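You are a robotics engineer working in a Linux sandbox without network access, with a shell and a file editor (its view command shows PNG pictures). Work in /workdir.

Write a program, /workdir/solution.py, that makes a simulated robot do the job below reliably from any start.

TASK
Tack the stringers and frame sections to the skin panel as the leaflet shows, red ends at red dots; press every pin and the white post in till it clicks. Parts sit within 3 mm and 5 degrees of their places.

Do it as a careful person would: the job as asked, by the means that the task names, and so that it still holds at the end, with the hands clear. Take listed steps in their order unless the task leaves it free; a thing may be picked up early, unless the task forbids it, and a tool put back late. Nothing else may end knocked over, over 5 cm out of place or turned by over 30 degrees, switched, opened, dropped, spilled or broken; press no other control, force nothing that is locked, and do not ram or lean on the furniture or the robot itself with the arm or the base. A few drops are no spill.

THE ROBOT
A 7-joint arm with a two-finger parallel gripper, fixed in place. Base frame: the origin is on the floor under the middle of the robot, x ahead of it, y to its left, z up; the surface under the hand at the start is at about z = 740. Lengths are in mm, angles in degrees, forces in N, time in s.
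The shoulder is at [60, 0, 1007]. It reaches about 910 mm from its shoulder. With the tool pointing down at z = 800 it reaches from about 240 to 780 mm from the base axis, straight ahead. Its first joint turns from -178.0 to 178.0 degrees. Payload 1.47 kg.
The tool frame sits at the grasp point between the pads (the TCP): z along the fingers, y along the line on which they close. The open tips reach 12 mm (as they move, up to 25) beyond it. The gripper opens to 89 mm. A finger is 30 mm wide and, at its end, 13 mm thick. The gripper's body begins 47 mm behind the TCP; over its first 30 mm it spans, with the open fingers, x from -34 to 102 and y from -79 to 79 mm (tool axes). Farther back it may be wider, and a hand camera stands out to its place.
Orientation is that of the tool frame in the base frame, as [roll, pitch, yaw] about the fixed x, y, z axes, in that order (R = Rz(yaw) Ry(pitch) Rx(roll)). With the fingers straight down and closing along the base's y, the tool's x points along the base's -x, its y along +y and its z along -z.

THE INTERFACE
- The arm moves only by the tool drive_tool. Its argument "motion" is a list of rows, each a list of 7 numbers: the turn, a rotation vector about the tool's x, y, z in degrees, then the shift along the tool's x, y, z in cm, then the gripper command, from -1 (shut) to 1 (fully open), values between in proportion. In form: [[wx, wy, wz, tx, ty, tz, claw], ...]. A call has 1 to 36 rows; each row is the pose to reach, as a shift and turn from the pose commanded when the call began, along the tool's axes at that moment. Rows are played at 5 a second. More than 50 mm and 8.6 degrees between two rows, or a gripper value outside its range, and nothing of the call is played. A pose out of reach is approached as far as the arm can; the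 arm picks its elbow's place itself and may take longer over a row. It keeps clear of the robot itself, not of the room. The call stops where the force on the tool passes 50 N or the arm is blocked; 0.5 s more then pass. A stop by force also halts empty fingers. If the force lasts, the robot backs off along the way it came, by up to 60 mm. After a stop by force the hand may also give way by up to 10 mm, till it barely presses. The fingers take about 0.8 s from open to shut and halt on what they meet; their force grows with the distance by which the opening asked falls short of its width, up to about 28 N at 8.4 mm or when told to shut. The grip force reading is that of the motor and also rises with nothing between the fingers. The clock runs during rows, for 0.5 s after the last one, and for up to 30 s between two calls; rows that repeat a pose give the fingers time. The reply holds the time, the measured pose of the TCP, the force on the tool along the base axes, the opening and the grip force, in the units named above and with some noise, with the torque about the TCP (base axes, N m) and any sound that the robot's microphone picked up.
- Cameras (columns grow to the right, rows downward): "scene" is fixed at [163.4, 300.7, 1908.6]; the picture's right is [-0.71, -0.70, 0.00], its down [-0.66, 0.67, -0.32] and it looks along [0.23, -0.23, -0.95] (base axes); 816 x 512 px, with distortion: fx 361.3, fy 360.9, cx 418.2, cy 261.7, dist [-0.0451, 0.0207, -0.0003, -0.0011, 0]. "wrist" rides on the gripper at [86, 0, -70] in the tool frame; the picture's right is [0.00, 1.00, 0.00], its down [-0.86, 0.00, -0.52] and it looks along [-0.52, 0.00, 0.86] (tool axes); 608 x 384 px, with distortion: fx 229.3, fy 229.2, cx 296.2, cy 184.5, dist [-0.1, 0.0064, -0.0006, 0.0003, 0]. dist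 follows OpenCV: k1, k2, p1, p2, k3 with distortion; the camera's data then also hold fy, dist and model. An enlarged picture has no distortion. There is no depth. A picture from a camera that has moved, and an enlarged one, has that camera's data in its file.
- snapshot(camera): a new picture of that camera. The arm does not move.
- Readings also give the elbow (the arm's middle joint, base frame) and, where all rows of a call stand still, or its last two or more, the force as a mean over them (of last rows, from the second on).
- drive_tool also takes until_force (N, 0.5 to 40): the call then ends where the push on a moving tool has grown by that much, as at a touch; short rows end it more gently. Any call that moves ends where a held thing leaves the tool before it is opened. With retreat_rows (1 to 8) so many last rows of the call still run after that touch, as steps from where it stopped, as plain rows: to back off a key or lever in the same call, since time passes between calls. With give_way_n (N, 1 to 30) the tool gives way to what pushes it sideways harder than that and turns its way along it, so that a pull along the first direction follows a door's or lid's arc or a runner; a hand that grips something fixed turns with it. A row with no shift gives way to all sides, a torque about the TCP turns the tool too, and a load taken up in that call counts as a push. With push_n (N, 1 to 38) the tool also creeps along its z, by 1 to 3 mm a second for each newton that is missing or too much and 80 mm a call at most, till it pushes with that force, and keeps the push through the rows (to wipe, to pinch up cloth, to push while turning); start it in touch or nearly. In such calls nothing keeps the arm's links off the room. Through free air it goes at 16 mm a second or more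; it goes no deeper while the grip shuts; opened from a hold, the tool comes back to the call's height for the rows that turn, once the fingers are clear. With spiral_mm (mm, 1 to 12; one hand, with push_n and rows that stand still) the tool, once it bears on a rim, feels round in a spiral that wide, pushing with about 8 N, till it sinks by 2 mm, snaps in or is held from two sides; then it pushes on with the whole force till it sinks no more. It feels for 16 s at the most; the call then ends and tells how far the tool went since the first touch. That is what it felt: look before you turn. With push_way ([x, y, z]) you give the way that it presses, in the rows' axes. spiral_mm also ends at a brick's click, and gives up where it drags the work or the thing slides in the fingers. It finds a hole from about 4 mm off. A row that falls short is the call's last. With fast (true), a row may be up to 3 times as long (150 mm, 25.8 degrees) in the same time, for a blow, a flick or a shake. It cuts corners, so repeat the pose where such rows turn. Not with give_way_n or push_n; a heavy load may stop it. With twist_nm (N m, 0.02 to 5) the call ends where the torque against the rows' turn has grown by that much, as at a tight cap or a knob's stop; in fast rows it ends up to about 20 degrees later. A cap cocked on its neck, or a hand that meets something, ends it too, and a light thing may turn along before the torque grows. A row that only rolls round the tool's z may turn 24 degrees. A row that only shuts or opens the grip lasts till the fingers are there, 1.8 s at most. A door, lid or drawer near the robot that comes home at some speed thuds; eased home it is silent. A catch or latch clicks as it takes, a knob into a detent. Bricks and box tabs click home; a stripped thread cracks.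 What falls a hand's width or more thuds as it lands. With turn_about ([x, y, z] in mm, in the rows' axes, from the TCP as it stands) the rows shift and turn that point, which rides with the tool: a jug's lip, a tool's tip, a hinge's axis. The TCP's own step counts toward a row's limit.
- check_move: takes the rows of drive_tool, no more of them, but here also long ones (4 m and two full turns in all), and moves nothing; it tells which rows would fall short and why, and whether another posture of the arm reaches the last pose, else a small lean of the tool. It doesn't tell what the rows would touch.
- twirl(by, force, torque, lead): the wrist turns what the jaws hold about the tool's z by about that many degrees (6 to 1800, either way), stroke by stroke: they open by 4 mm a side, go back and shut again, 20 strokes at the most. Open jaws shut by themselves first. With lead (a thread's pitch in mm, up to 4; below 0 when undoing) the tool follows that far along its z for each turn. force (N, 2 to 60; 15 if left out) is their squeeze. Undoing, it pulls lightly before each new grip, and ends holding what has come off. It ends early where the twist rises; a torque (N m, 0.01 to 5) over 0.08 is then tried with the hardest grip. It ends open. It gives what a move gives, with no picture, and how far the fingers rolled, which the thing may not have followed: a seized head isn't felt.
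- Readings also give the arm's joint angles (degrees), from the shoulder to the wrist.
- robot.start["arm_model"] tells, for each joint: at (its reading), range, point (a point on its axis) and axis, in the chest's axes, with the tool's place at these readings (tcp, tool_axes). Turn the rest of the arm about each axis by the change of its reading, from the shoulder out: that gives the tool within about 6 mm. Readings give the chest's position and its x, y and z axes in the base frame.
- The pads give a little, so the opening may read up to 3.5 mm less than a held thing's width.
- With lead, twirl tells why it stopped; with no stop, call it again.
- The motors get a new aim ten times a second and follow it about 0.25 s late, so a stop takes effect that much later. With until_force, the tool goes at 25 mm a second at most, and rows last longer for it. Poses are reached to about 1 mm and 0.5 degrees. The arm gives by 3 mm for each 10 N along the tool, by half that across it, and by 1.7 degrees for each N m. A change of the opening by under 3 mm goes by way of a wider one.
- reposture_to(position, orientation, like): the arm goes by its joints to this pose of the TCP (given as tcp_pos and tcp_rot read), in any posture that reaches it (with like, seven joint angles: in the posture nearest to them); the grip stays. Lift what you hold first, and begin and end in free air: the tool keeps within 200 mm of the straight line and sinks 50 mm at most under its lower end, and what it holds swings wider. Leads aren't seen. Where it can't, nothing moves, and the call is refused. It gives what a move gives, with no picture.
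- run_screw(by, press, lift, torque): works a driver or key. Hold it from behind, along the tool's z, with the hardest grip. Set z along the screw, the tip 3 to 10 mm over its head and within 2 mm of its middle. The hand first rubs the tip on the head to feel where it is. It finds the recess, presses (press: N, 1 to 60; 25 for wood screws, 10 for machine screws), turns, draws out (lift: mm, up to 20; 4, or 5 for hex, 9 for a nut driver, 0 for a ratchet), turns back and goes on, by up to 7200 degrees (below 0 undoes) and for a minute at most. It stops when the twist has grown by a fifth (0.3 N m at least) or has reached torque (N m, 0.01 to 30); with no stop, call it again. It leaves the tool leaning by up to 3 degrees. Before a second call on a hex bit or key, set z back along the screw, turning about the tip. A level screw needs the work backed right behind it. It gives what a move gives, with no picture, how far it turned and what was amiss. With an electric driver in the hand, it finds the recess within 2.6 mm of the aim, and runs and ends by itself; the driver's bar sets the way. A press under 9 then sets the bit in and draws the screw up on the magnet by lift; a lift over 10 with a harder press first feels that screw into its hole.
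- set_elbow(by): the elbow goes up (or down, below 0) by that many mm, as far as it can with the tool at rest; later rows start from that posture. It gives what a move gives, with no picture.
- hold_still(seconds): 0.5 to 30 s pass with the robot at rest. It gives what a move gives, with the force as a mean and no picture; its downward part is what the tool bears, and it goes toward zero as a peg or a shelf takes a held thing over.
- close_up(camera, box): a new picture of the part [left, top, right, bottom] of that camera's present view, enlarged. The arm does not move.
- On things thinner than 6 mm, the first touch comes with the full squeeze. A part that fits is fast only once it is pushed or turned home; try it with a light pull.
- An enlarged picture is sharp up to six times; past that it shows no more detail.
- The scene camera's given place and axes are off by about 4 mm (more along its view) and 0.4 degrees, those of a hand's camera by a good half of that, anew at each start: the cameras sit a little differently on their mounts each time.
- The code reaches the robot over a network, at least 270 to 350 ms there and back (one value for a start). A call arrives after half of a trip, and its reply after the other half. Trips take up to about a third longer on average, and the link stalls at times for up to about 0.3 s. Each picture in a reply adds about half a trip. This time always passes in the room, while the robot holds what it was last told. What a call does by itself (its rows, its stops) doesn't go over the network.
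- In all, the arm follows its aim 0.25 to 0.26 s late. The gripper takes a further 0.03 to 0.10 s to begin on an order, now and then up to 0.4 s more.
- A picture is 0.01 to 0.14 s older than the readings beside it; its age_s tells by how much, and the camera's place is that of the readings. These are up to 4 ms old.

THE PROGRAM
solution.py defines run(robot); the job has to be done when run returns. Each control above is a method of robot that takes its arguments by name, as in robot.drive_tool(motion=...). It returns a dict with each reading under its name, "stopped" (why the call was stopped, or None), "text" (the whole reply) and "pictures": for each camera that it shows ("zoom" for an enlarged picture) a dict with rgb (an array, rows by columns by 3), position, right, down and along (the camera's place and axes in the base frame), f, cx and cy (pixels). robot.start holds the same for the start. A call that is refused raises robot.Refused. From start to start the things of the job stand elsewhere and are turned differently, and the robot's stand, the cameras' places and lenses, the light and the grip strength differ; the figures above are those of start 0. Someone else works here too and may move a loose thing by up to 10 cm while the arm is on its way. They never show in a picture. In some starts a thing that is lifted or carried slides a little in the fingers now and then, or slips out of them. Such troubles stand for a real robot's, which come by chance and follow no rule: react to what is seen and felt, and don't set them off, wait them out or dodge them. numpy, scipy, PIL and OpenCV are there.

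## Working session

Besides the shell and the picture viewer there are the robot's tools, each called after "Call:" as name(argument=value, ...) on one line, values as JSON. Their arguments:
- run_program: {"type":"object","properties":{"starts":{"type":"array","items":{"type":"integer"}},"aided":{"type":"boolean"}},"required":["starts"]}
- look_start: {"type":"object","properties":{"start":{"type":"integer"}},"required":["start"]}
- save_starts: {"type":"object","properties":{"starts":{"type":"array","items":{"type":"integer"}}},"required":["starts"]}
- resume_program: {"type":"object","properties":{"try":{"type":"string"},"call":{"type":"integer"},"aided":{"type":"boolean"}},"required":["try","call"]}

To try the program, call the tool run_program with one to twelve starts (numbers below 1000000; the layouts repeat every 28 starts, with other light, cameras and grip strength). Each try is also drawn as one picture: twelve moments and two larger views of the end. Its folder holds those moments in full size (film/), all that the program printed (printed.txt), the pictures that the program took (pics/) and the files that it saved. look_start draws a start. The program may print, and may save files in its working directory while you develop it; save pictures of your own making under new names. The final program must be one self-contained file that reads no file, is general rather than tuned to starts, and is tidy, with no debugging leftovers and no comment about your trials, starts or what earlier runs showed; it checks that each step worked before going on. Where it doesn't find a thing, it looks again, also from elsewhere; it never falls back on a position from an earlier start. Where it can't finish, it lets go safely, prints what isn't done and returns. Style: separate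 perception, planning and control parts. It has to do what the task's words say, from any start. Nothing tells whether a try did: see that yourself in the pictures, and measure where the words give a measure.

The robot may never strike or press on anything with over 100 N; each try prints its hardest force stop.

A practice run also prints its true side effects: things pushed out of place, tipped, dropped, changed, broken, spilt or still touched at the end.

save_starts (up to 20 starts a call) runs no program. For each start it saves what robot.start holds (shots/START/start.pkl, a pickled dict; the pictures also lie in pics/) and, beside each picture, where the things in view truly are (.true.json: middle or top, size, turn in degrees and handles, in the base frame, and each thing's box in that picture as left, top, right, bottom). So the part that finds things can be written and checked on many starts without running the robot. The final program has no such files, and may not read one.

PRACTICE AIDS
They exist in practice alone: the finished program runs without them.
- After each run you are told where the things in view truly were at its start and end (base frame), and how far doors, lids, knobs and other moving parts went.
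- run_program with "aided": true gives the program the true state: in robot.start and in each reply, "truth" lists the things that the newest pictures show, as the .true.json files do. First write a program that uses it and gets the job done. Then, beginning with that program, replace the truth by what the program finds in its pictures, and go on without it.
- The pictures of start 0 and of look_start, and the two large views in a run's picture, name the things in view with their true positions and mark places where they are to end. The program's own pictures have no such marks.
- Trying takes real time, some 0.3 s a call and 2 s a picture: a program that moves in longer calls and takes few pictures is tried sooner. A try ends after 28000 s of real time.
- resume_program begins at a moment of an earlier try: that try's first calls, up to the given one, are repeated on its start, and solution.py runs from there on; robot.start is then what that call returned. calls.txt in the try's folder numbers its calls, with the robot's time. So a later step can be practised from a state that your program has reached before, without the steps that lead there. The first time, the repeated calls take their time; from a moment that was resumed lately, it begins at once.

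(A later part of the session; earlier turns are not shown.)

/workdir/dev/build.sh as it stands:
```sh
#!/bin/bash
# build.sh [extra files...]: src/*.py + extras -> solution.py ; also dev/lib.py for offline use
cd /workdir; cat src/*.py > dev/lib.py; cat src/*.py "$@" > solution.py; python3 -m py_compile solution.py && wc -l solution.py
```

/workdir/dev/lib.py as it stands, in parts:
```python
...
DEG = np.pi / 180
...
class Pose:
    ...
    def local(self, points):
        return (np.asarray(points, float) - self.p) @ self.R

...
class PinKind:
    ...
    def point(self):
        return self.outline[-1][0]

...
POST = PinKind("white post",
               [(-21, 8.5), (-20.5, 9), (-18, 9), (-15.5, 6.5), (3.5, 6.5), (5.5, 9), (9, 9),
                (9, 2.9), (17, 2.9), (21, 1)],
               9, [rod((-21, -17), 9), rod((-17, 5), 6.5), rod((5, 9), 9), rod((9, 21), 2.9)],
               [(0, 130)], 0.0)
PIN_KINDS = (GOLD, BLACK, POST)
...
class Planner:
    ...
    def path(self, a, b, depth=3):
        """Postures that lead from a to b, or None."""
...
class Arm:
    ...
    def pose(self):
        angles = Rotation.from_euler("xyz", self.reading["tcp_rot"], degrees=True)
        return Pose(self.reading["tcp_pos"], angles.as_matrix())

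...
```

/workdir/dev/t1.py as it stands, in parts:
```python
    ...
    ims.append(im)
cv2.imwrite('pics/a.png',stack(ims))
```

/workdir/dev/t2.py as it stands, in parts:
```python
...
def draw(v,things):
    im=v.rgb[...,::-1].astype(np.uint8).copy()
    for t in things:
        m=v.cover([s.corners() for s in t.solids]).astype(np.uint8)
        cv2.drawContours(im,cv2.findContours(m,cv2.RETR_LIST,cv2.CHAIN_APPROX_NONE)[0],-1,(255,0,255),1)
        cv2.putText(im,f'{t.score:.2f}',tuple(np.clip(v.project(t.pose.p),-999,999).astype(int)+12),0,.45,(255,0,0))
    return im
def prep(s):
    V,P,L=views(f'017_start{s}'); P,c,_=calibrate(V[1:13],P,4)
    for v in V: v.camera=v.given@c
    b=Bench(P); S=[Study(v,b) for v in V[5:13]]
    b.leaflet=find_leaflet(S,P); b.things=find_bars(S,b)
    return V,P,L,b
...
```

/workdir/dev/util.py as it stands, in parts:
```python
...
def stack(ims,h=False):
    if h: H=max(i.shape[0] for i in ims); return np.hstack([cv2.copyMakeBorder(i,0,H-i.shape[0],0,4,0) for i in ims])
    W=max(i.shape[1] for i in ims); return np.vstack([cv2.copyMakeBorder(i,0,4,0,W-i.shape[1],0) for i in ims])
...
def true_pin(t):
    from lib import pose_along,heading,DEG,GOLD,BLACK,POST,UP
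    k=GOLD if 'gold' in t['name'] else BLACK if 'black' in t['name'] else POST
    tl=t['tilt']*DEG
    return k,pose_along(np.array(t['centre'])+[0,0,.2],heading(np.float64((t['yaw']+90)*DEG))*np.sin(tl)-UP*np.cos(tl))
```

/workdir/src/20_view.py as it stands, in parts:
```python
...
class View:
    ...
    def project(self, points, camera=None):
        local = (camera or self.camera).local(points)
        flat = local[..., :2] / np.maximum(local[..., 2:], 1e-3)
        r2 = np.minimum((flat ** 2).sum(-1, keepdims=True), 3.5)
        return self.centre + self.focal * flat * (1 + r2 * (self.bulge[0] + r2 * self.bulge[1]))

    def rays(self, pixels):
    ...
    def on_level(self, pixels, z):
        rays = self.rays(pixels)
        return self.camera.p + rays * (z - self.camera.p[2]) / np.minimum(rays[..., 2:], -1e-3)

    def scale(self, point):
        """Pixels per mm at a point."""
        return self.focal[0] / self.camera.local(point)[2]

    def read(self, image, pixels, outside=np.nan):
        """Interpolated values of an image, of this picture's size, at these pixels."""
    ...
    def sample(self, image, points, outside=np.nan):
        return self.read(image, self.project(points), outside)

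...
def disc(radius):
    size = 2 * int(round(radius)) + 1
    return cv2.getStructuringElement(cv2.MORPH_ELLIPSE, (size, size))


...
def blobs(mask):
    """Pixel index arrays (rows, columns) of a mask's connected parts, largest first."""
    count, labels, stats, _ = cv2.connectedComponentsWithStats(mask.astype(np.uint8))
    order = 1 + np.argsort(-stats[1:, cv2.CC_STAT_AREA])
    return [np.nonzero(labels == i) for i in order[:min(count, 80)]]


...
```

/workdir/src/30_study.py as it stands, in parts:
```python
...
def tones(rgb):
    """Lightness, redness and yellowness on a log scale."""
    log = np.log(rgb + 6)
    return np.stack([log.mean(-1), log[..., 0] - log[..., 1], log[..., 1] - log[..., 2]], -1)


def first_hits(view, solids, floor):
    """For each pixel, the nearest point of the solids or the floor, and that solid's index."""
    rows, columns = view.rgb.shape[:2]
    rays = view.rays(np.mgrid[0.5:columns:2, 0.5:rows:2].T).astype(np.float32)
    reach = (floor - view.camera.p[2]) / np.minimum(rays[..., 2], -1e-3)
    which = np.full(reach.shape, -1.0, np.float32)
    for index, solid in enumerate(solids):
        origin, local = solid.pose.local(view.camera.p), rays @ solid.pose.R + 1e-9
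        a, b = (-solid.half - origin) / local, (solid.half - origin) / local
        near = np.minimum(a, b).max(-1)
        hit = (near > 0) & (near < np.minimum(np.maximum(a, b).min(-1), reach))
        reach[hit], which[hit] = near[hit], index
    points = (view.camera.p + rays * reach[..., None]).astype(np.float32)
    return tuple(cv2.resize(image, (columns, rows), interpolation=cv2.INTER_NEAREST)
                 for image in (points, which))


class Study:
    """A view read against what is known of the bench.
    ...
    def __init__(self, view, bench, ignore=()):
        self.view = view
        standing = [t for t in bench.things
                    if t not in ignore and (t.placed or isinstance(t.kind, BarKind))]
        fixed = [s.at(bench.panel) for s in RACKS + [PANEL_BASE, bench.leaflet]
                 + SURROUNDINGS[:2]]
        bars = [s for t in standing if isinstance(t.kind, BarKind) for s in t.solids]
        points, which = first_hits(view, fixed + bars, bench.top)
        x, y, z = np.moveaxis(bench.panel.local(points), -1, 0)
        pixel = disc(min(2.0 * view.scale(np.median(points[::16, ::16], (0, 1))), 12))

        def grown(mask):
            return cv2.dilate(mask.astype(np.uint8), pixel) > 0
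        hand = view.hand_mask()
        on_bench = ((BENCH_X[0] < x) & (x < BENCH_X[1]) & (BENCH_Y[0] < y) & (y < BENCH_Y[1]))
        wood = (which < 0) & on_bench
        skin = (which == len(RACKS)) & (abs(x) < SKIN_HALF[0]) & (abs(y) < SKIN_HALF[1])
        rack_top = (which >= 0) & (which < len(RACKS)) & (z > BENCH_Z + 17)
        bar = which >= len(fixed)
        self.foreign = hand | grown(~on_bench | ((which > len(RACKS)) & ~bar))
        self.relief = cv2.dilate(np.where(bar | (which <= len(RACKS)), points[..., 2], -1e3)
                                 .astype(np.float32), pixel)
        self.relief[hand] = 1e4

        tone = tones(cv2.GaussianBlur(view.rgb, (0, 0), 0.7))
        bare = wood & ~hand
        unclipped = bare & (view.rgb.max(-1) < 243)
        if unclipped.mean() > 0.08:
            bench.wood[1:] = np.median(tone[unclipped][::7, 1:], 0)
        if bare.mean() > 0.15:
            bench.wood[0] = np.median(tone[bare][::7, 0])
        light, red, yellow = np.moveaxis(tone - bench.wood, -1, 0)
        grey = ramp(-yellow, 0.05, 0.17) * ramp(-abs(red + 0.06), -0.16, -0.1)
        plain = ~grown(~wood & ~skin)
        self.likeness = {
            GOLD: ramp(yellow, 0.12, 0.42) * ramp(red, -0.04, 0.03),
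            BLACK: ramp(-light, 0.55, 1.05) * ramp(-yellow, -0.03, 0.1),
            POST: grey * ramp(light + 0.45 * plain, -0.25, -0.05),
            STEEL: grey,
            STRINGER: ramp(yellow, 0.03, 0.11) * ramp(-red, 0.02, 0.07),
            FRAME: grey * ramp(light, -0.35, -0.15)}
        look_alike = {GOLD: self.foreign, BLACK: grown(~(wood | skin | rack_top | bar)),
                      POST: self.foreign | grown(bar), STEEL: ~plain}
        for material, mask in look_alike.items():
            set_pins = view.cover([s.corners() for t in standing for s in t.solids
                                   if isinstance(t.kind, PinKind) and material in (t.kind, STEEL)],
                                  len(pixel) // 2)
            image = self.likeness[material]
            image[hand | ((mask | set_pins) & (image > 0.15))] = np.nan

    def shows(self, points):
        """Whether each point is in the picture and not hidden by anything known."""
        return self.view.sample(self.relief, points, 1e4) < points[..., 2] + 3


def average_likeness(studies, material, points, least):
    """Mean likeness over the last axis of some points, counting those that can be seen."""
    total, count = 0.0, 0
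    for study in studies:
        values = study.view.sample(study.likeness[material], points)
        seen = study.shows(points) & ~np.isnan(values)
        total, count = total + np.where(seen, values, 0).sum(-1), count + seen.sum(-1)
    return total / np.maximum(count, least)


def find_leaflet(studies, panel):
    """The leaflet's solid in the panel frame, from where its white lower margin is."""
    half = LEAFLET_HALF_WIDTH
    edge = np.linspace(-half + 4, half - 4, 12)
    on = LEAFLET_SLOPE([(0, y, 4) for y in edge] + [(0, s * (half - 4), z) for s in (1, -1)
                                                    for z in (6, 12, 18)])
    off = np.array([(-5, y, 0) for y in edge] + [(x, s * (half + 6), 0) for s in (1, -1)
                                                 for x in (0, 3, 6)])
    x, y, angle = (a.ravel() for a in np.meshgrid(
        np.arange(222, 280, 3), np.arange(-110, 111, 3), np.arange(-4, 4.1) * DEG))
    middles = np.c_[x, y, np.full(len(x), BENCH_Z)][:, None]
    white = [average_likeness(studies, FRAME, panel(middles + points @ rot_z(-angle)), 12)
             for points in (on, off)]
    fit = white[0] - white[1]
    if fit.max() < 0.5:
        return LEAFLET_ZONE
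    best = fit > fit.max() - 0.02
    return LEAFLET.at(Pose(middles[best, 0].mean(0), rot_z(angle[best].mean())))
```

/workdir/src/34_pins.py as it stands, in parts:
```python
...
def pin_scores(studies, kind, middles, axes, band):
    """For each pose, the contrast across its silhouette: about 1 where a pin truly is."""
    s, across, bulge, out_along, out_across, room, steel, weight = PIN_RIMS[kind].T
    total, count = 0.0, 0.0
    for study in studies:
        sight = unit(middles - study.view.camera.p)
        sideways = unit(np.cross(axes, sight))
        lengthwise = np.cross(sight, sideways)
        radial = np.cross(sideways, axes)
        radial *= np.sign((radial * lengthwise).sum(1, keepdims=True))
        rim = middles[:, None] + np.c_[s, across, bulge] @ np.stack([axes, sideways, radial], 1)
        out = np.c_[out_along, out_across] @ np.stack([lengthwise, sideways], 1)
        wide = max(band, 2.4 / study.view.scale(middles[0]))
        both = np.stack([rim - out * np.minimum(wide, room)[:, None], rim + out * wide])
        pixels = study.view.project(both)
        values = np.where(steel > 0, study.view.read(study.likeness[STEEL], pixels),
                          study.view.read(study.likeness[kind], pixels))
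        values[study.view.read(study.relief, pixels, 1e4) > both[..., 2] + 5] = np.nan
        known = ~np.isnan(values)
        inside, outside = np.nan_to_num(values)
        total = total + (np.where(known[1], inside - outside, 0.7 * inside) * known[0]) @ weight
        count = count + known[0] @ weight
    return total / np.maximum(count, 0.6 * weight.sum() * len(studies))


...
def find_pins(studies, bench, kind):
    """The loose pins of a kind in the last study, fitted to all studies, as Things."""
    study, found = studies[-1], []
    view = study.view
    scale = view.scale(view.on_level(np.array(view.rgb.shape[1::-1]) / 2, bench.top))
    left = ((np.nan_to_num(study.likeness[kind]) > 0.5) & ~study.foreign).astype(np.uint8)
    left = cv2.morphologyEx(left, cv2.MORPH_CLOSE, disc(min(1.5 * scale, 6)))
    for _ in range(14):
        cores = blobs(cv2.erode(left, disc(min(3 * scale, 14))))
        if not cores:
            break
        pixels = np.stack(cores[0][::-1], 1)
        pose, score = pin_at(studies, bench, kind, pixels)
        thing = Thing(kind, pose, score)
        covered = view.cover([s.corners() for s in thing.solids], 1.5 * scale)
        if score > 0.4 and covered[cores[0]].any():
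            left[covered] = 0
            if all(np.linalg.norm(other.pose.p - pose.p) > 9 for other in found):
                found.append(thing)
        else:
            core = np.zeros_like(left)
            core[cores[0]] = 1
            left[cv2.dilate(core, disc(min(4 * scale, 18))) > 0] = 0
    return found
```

```bash
cd /workdir && python3 - <<'EOF'
p='src/34_pins.py'; s=open(p).read()
s=s.replace("cores = blobs(cv2.erode(left, disc(min(3 * scale, 14))))","cores = blobs(cv2.distanceTransform(left, cv2.DIST_L2, 3) > 4.2 * scale)")
s=s.replace("""    scale = view.scale(view.on_level(np.array(view.rgb.shape[1::-1]) / 2, bench.top))
""","""    scale = float(np.median(study.scale))
""").replace("> 4.2 * scale)","> 4.2 * study.scale)")
s=s.replace("np.where(known[1], inside - outside, 0.7 * inside)","np.where(known[1], inside - outside, 0.5 * inside)")
open(p,'w').write(s)
p='src/30_study.py'; s=open(p).read()
s=s.replace("BLACK: grown(~(wood | skin | rack_top | bar))","BLACK: grown(~(wood | skin | rack_top))")
s=s.replace("""        pixel = disc(min(2.0 * view.scale(np.median(points[::16, ::16], (0, 1))), 12))
""","""        self.scale = view.scale(points)
        pixel = disc(min(2.0 * np.median(self.scale), 12))
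""")
s=s.replace("""        origin, local = solid.pose.local(view.camera.p), rays @ solid.pose.R + 1e-9
        a, b = (-solid.half - origin) / local, (solid.half - origin) / local
        near = np.minimum(a, b).max(-1)
        hit = (near > 0) & (near < np.minimum(np.maximum(a, b).min(-1), reach))
""","""        near, far = 0.0, reach
        for axis, start, half in zip(solid.pose.R.T, solid.pose.local(view.camera.p), solid.half):
            rate = rays @ axis.astype(np.float32) + 1e-9
            a, b = float(-half - start) / rate, float(half - start) / rate
            near, far = np.maximum(near, np.minimum(a, b)), np.minimum(far, np.maximum(a, b))
        hit = (near > 0) & (near < far)
""")
s=s.replace("""    log = np.log(rgb + 6)
    return np.stack([log.mean(-1), log[..., 0] - log[..., 1], log[..., 1] - log[..., 2]], -1)
""","""    r, g, b = np.moveaxis(np.log(rgb + 6), -1, 0)
    return np.stack([(r + g + b) / 3, r - g, g - b], -1)
""").replace("(view.rgb.max(-1) < 243)","(view.rgb[..., 0] < 243)")
s=s.replace("""        values = study.view.sample(study.likeness[material], points)
        seen = study.shows(points) & ~np.isnan(values)
""","""        pixels = study.view.project(points)
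        values = study.view.read(study.likeness[material], pixels)
        seen = (study.view.read(study.relief, pixels, 1e4) < points[..., 2] + 3) & ~np.isnan(values)
""")
s=s.replace("np.arange(222, 280, 3), np.arange(-110, 111, 3), np.arange(-4, 4.1) * DEG","np.arange(222, 280, 4), np.arange(-110, 111, 4), np.arange(-4.5, 4.6, 1.5) * DEG")
open(p,'w').write(s)
p='src/20_view.py'; s=open(p).read()
s=s.replace("""        r2 = np.minimum((flat ** 2).sum(-1, keepdims=True), 3.5)
        return self.centre + self.focal * flat * (1 + r2 * (self.bulge[0] + r2 * self.bulge[1]))
""","""        if any(self.bulge):
            r2 = np.minimum((flat ** 2).sum(-1, keepdims=True), 3.5)
            flat *= 1 + r2 * (self.bulge[0] + r2 * self.bulge[1])
        return self.centre + self.focal * flat
""").replace("""        \"\"\"Pixels per mm at a point.\"\"\"
        return self.focal[0] / self.camera.local(point)[2]""","""        \"\"\"Pixels per mm at a point.\"\"\"
        return self.focal[0] / self.camera.local(point)[..., 2]""")
open(p,'w').write(s)
EOF
cat > dev/t3.py <<'EOF'
import sys,time; sys.path.insert(0,'dev')
from t2 import *
ims=[]; E=[]
for s in map(int,sys.argv[1:]):
    V,P,L,b=prep(s); T=[true_pin(t) for t in L['pins']]; out=[]
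    for v in V[13:]:
        S=Study(v,b); F=[f for k in PIN_KINDS for f in find_pins([S],b,k)]
        c=np.array([304,192]); k,p=min(T,key=lambda t:np.linalg.norm(v.project(t[1].p)-c))
        f=min([f for f in F if f.kind is k],key=lambda f:np.linalg.norm(f.pose.p-p.p),default=None)
        if f is None: out.append('MISS'); bad=True
        else:
            e=p.local(f.pose.p); a=np.arccos(np.clip(f.pose.axis@p.axis,-1,1))/DEG; out.append(f'{k.name[0]}{f.score:.2f}'+(f'!{np.linalg.norm(e):.0f}/{a:.0f}' if np.linalg.norm(e)>1.5 or a>2.5 else '')); bad='!' in out[-1] or f.score<.7
            if not bad: E.append((PIN_KINDS.index(k),*e,a))
        for g in F:
            if min(np.linalg.norm(g.pose.p-t[1].p)+99*(t[0] is not g.kind) for t in T)>8 and g is not f and not(g.kind is POST and g.score>.8): bad=True; out.append(f'(x{g.kind.name[0]}{g.score:.2f})')
        if bad: ims.append(cv2.resize(draw(v,F),None,fx=.66,fy=.66,interpolation=cv2.INTER_AREA))
    print(s,*out)
E=np.array(E)
np.set_printoptions(precision=2)
for k in (0,1): print(k,E[E[:,0]==k].mean(0)[1:],E[E[:,0]==k].std(0)[1:])
ims=ims[:20]
if ims: cv2.imwrite('pics/a.png',stack([stack(ims[i:i+4],True) for i in range(0,len(ims),4)]))
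EOF
dev/build.sh && python3 dev/t3.py 0 2 3 5 6 7 8 10
```

```text
1325 solution.py
0 g0.83 g0.84 g0.82 g0.73 g0.77 g0.81 b0.62!2/1 b0.64 (xw0.56) b0.54!2/1 (xb0.54) b0.66 (xb0.66) b0.66 b0.48!2/2 (xb0.73)
2 g0.83!2/1 g0.76 g0.82 g0.82 (xg0.65) g0.79 g0.73 b0.73!2/176 b0.58!2/1 (xb0.51) b0.80!2/0 b0.57!2/1 (xw0.67) b0.58!2/1 b0.53!2/2
3 g0.86 g0.86 g0.85 g0.87 g0.86 g0.76 b0.63!2/2 (xb0.52) (xb0.55) b0.57 (xw0.59) b0.52!1/3 (xw0.71) b0.58!2/1 b0.47!2/1 b0.48!1/3 (xb0.85)
5 g0.84 g0.78!2/1 (xg0.90) g0.80!2/1 g0.78 g0.75 g0.76!2/1 b0.72!2/1 b0.49 b0.52!2/1 (xw0.77) b0.53!2/1 (xw0.69) b0.51!2/2 b0.56!2/1
6 g0.87 g0.86 g0.85 (xg0.61) g0.83 g0.65!8/16 (xg0.80) g0.87 b0.68 b0.62 b0.63 w0.71 b0.61 b0.50!2/1 b0.55!2/1
7 g0.76 g0.81!2/1 g0.84 g0.84!2/1 g0.79 (xg0.77) g0.53!10/121 b0.61!1/175 b0.62!2/1 b0.62 b0.61!2/1 b0.57!2/0 b0.58!3/1 (xw0.70)
8 g0.86!2/175 g0.79!2/1 g0.86 (xg0.59) g0.78!2/1 (xw0.41) (xw0.45) g0.78 g0.73!2/1 b0.77!2/1 b0.61 b0.63 b0.62!2/1 b0.57 b0.63
10 g0.77 g0.79!2/1 (xg0.69) g0.81 g0.79 (xg0.58) g0.76 g0.78!2/1 (xg0.88) b0.64 (xb0.58) b0.69 b0.68 b0.66 b0.64 b0.53!3/1
0 [ 0.32 -0.04  0.63  1.06] [0.66 0.58 0.19 0.15]
1 [nan nan nan nan] [nan nan nan nan]/workdir/dev/t3.py:20: RuntimeWarning: Mean of empty slice.
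  for k in (0,1): print(k,E[E[:,0]==k].mean(0)[1:],E[E[:,0]==k].std(0)[1:])
numpy/_core/_methods.py:136: RuntimeWarning: invalid value encountered in divide
  ret = um.true_divide(
numpy/_core/_methods.py:222: RuntimeWarning: Degrees of freedom <= 0 for slice
  ret = _var(a, axis=axis, dtype=dtype, out=out, ddof=ddof,
numpy/_core/_methods.py:180: RuntimeWarning: invalid value encountered in divide
  arrmean = um.true_divide(arrmean, div, out=arrmean,
numpy/_core/_methods.py:211: RuntimeWarning: invalid value encountered in divide
  ret = um.true_divide(
```

View /workdir/pics/a.png

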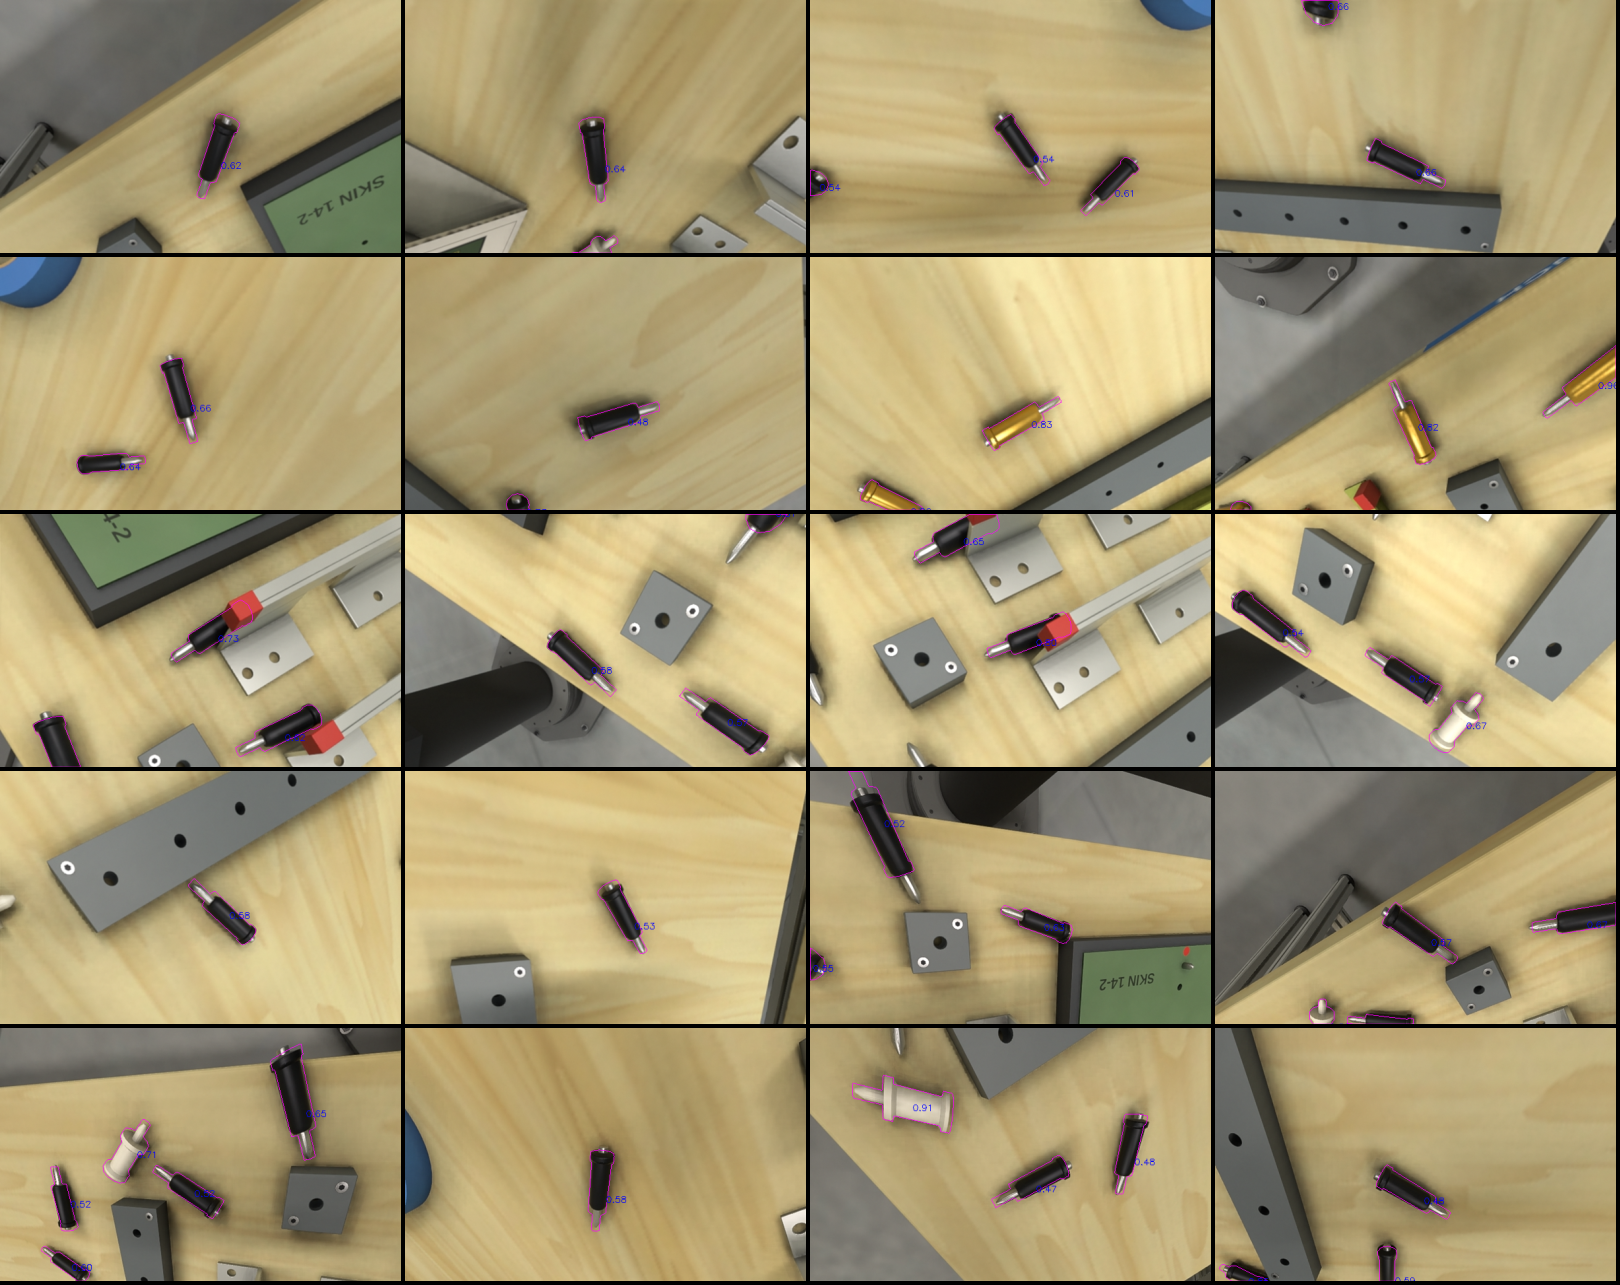

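```bash
cd /workdir; wc -l src/* dev/*.py; cat src/00_head.py src/10_drawing.py
```

```text
   157 src/00_head.py
   124 src/10_drawing.py
   137 src/20_view.py
    63 src/25_panel.py
   129 src/30_study.py
    78 src/32_bars.py
   153 src/34_pins.py
   165 src/40_kinematics.py
   143 src/45_paths.py
   114 src/60_arm.py
    62 src/70_lookout.py
    67 dev/b1.py
   141 dev/b2.py
    36 dev/ba0.py
    25 dev/base0.py
    40 dev/ik1.py
    76 dev/k2.py
    36 dev/kin0.py
  1325 dev/lib.py
    10 dev/m1.py
    24 dev/sheet.py
    14 dev/t1.py
    29 dev/t2.py
    22 dev/t3.py
    51 dev/util.py
    36 dev/x_log.py
    31 dev/x_survey.py
  3288 total
"""Tack two stringers and two frame sections to the skin panel, then set the white post.

Parts of this file: geometry, the drawing of the workpiece and its bench, perception,
planning, control, and the job itself. Lengths are in mm, angles in radians unless a
name or a docstring says degrees, forces in N.
"""
import itertools
from dataclasses import dataclass, field

import cv2
import numpy as np
from scipy.optimize import least_squares
from scipy.spatial.transform import Rotation


class Trouble(Exception):
    """A step did not work; the caller may look again and retry."""


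# ======================================================================================
# Geometry
# ======================================================================================

UP = np.array([0.0, 0.0, 1.0])
DEG = np.pi / 180


def unit(v):
    v = np.asarray(v, float)
    return v / (np.linalg.norm(v, axis=-1, keepdims=True) + 1e-12)


def heading(angle):
    """Level unit vectors at these bearings."""
    return np.stack([np.cos(angle), np.sin(angle), np.zeros_like(angle, float)], -1)


def bearing(v):
    return np.arctan2(v[1], v[0])


def wrap(angle):
    return (angle + np.pi) % (2 * np.pi) - np.pi


def rot_y(angle):
    a = np.asarray(angle, float)
    c, s, o, i = np.cos(a), np.sin(a), np.zeros_like(a), np.ones_like(a)
    return np.stack([c, o, s, o, i, o, -s, o, c], -1).reshape(a.shape + (3, 3))


def rot_z(angle):
    a = np.asarray(angle, float)
    c, s, o, i = np.cos(a), np.sin(a), np.zeros_like(a), np.ones_like(a)
    return np.stack([c, -s, o, s, c, o, o, o, i], -1).reshape(a.shape + (3, 3))


def turn(rotvec):
    return Rotation.from_rotvec(rotvec).as_matrix()


def turn_between(a, b):
    """The least turn that takes direction a to direction b."""
    axis = np.cross(a, b)
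    return turn(unit(axis) * np.arctan2(np.linalg.norm(axis), np.dot(a, b)))


def attitude(facing, tilt=0.0, lean=0.0):
    """Tool axes with the camera toward a bearing, raised by tilt, and leaning sideways."""
    return rot_z(facing) @ turn([lean, 0, 0]) @ rot_y(-tilt) @ np.diag([1.0, -1.0, -1.0])


class Pose:
    """A place p and axes R (columns). Calling it maps local points to the parent frame."""

    def __init__(self, p=(0, 0, 0), R=None):
        self.p = np.array(p, float)
        self.R = np.eye(3) if R is None else np.array(R, float)

    def __call__(self, points):
        return np.asarray(points, float) @ self.R.T + self.p

    def __matmul__(self, other):
        return Pose(self(other.p), self.R @ other.R)

    def local(self, points):
        return (np.asarray(points, float) - self.p) @ self.R

    def inverse(self):
        return Pose(-self.p @ self.R, self.R.T)

    def shifted(self, by):
        return Pose(self.p + by, self.R)

    def raised(self, by):
        return self.shifted(UP * by)

    def nudged(self, step):
        """Shifted by step[:3] and turned by step[3:], both along its own axes."""
        return self @ Pose(step[:3], turn(step[3:6]))

    def offset(self, other):
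        """Shift and rotation vector from this pose to another, along its own axes."""
        return self.local(other.p), Rotation.from_matrix(self.R.T @ other.R).as_rotvec()

    @property
    def axis(self):
        return self.R[:, 0]


def pose_along(p, axis):
    """A pose with its x along axis and its y level."""
    x = unit(axis)
    y = unit(np.cross(UP, x)) if abs(x[2]) < 0.9999 else np.array([0.0, 1.0, 0.0])
    y = unit(y - x * (x @ y))
    return Pose(p, np.column_stack([x, y, np.cross(x, y)]))


@dataclass
class Solid:
    """A box, or a cylinder along its x, by its middle and half sizes."""
    pose: Pose
    half: np.ndarray
    round: bool = False

    def at(self, pose):
        return Solid(pose @ self.pose, self.half, self.round)

    def corners(self):
        """Points whose convex hull is the solid."""
        if self.round:
            a = np.arange(12) * np.pi / 6
            shape = [(x, y, z) for x in (-1, 1) for y, z in zip(np.cos(a), np.sin(a))]
        else:
            shape = list(itertools.product((-1, 1), repeat=3))
        return self.pose(np.array(shape) * self.half)


def box(x, y, z):
    """A box from its spans."""
    spans = np.array([x, y, z], float)
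    return Solid(Pose(spans.mean(1)), np.ptp(spans, axis=1) / 2)


def rod(x, radius):
    return Solid(Pose([np.mean(x), 0, 0]), np.array([np.ptp(x) / 2, radius, radius]), True)


def shell(x, y, z, step):
    """Points on the faces of a box given by its spans."""
    axes = [np.linspace(a, b, int(np.ceil(abs(b - a) / step)) + 1) for a, b in (x, y, z)]
    grid = np.stack(np.meshgrid(*axes, indexing="ij"), -1)
    inner = np.zeros(grid.shape[:3], bool)
    inner[1:-1, 1:-1, 1:-1] = True
    return grid[~inner]


# ======================================================================================
# The drawing: parts, panel and bench
# ======================================================================================
# Panel frame: origin in the middle of the skin, x toward the leaflet, y to the left.

@dataclass(eq=False)
class PinKind:
    """A turned part. Its x runs from the head to the point; outline lists (x, radius)."""
    name: str
    outline: list
    shoulder: float
    solids: list
    holes: list
    seat: float

    @property
    def head(self):
        return self.outline[0][0]

    @property
    def point(self):
        return self.outline[-1][0]

    @property
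    def radius(self):
        return max(r for _, r in self.outline)


@dataclass(eq=False)
class BarKind:
    """A Z-section. Its x runs along its holes, away from the red end; y is toward the web."""
    name: str
    half_length: float
    height: float
    flange: float
    edge: float
    web: tuple
    lip: float
    feet: list
    holes: list
    places: list

    @property
    def solids(self):
        along = (-self.half_length, self.half_length)
        return ([box(foot, (self.edge, self.web[1]), (0, self.flange)) for foot in self.feet]
                + [box(along, self.web, (0, self.height)),
                   box(along, (self.web[0], self.lip), (self.height - 3, self.height))])

    @property
    def spine(self):
        """The y midway between the two faces that the fingers grip."""
        return (self.web[0] + self.lip) / 2

    @property
    def cap(self):
        """The middle of the top of the red end."""
        return np.array([7 - self.half_length, self.spine, self.height])


def tack_pin(name, shank, holes, seat):
    outline = [(-25, 6.5), (-24.5, 7), (-21, 7), (-20, 6), (7, 6), (11, 4.5),
               (11, shank), (20.5, shank), (25, 0.5)]
    solids = [rod((-25, -21), 7), rod((-21, 11), 6), rod((11, 25), shank)]
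    return PinKind(name, outline, 11, solids, holes, seat)


STRINGER = BarKind("stringer", 160, 22, 2, -8.5, (9, 12), 18.7, [(-160, 160)],
                   [(-150, 3.2), (-120, 2.6), (0, 2.6), (120, 2.6), (150, 3.2)],
                   [Pose([x, 0, 0], rot_z(-np.pi / 2)) for x in (50, -50)])
FRAME = BarKind("frame section", 115, 40, 2.5, -11, (19, 22), 29,
                [(-115, -64), (-26.5, 36.5), (73, 115)],
                [(-108, 3.3), (-88, 3.4), (0, 3.4), (88, 3.4), (108, 3.3)],
                [Pose([0, y, 0]) for y in (65, -65)])
GOLD = tack_pin("gold pin", 2.0, [(x, y) for x in (50, -50) for y in (120, 0, -120)],
                STRINGER.flange)
BLACK = tack_pin("black pin", 2.8, [(x, y) for y in (65, -65) for x in (88, 0, -88)],
                 FRAME.flange)
POST = PinKind("white post",
               [(-21, 8.5), (-20.5, 9), (-18, 9), (-15.5, 6.5), (3.5, 6.5), (5.5, 9), (9, 9),
                (9, 2.9), (17, 2.9), (21, 1)],
               9, [rod((-21, -17), 9), rod((-17, 5), 6.5), rod((5, 9), 9), rod((9, 21), 2.9)],
               [(0, 130)], 0.0)
PIN_KINDS = (GOLD, BLACK, POST)

SKIN_HOLES = np.array([(x, y, 0) for kind in PIN_KINDS for x, y in kind.holes], float)
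RED_DOTS = np.array([(50, 165, 0), (-50, 165, 0), (-121, 65, 0), (-121, -65, 0)], float)
DOWELS = [place([kind.holes[end][0], 0, 0])
          for kind in (STRINGER, FRAME) for place in kind.places for end in (0, -1)]
SKIN_HALF = (125, 175)
BENCH_Z = -22.0
BENCH_X, BENCH_Y = (-200, 470), (-650, 650)
NOMINAL_BENCH_HEIGHT = 740.0

PANEL_BASE = box((-131, 131), (-181, 181), (BENCH_Z, 0))
RACKS = [box((-125, 125), (y - 18, y + 18), (BENCH_Z, BENCH_Z + 18)) for y in (385, -385)] + [
    box((-151, -119), (-286, -254), (BENCH_Z, BENCH_Z + 18))]
LEAFLET_HALF_WIDTH = 210
LEAFLET_SLOPE = Pose(R=rot_y(35 * DEG))
LEAFLET = box((-3, 300), (-214, 214), (-2, 335)).at(LEAFLET_SLOPE)
LEAFLET_ZONE = box((0, 320), (-320, 320), (0, 350)).at(Pose([225, 0, BENCH_Z]) @ LEAFLET_SLOPE)
SURROUNDINGS = [
    box((325, 460), (-585, -445), (BENCH_Z, BENCH_Z + 40)),
    box((335, 460), (410, 560), (BENCH_Z, BENCH_Z + 60)),
    box((480, 900), (-2000, 2000), (BENCH_Z, 1500)),
    box((-200, 480), (720, 1500), (BENCH_Z, 80)),
    box((-200, 480), (-1500, -720), (BENCH_Z, 80))]


@dataclass(eq=False)
class Thing:
    """A part somewhere on the bench."""
    kind: object
    pose: Pose
    score: float = 1.0
    placed: bool = False
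    failures: int = 0
    tried: list = field(default_factory=list)

    @property
    def solids(self):
        return [solid.at(self.pose) for solid in self.kind.solids]
```

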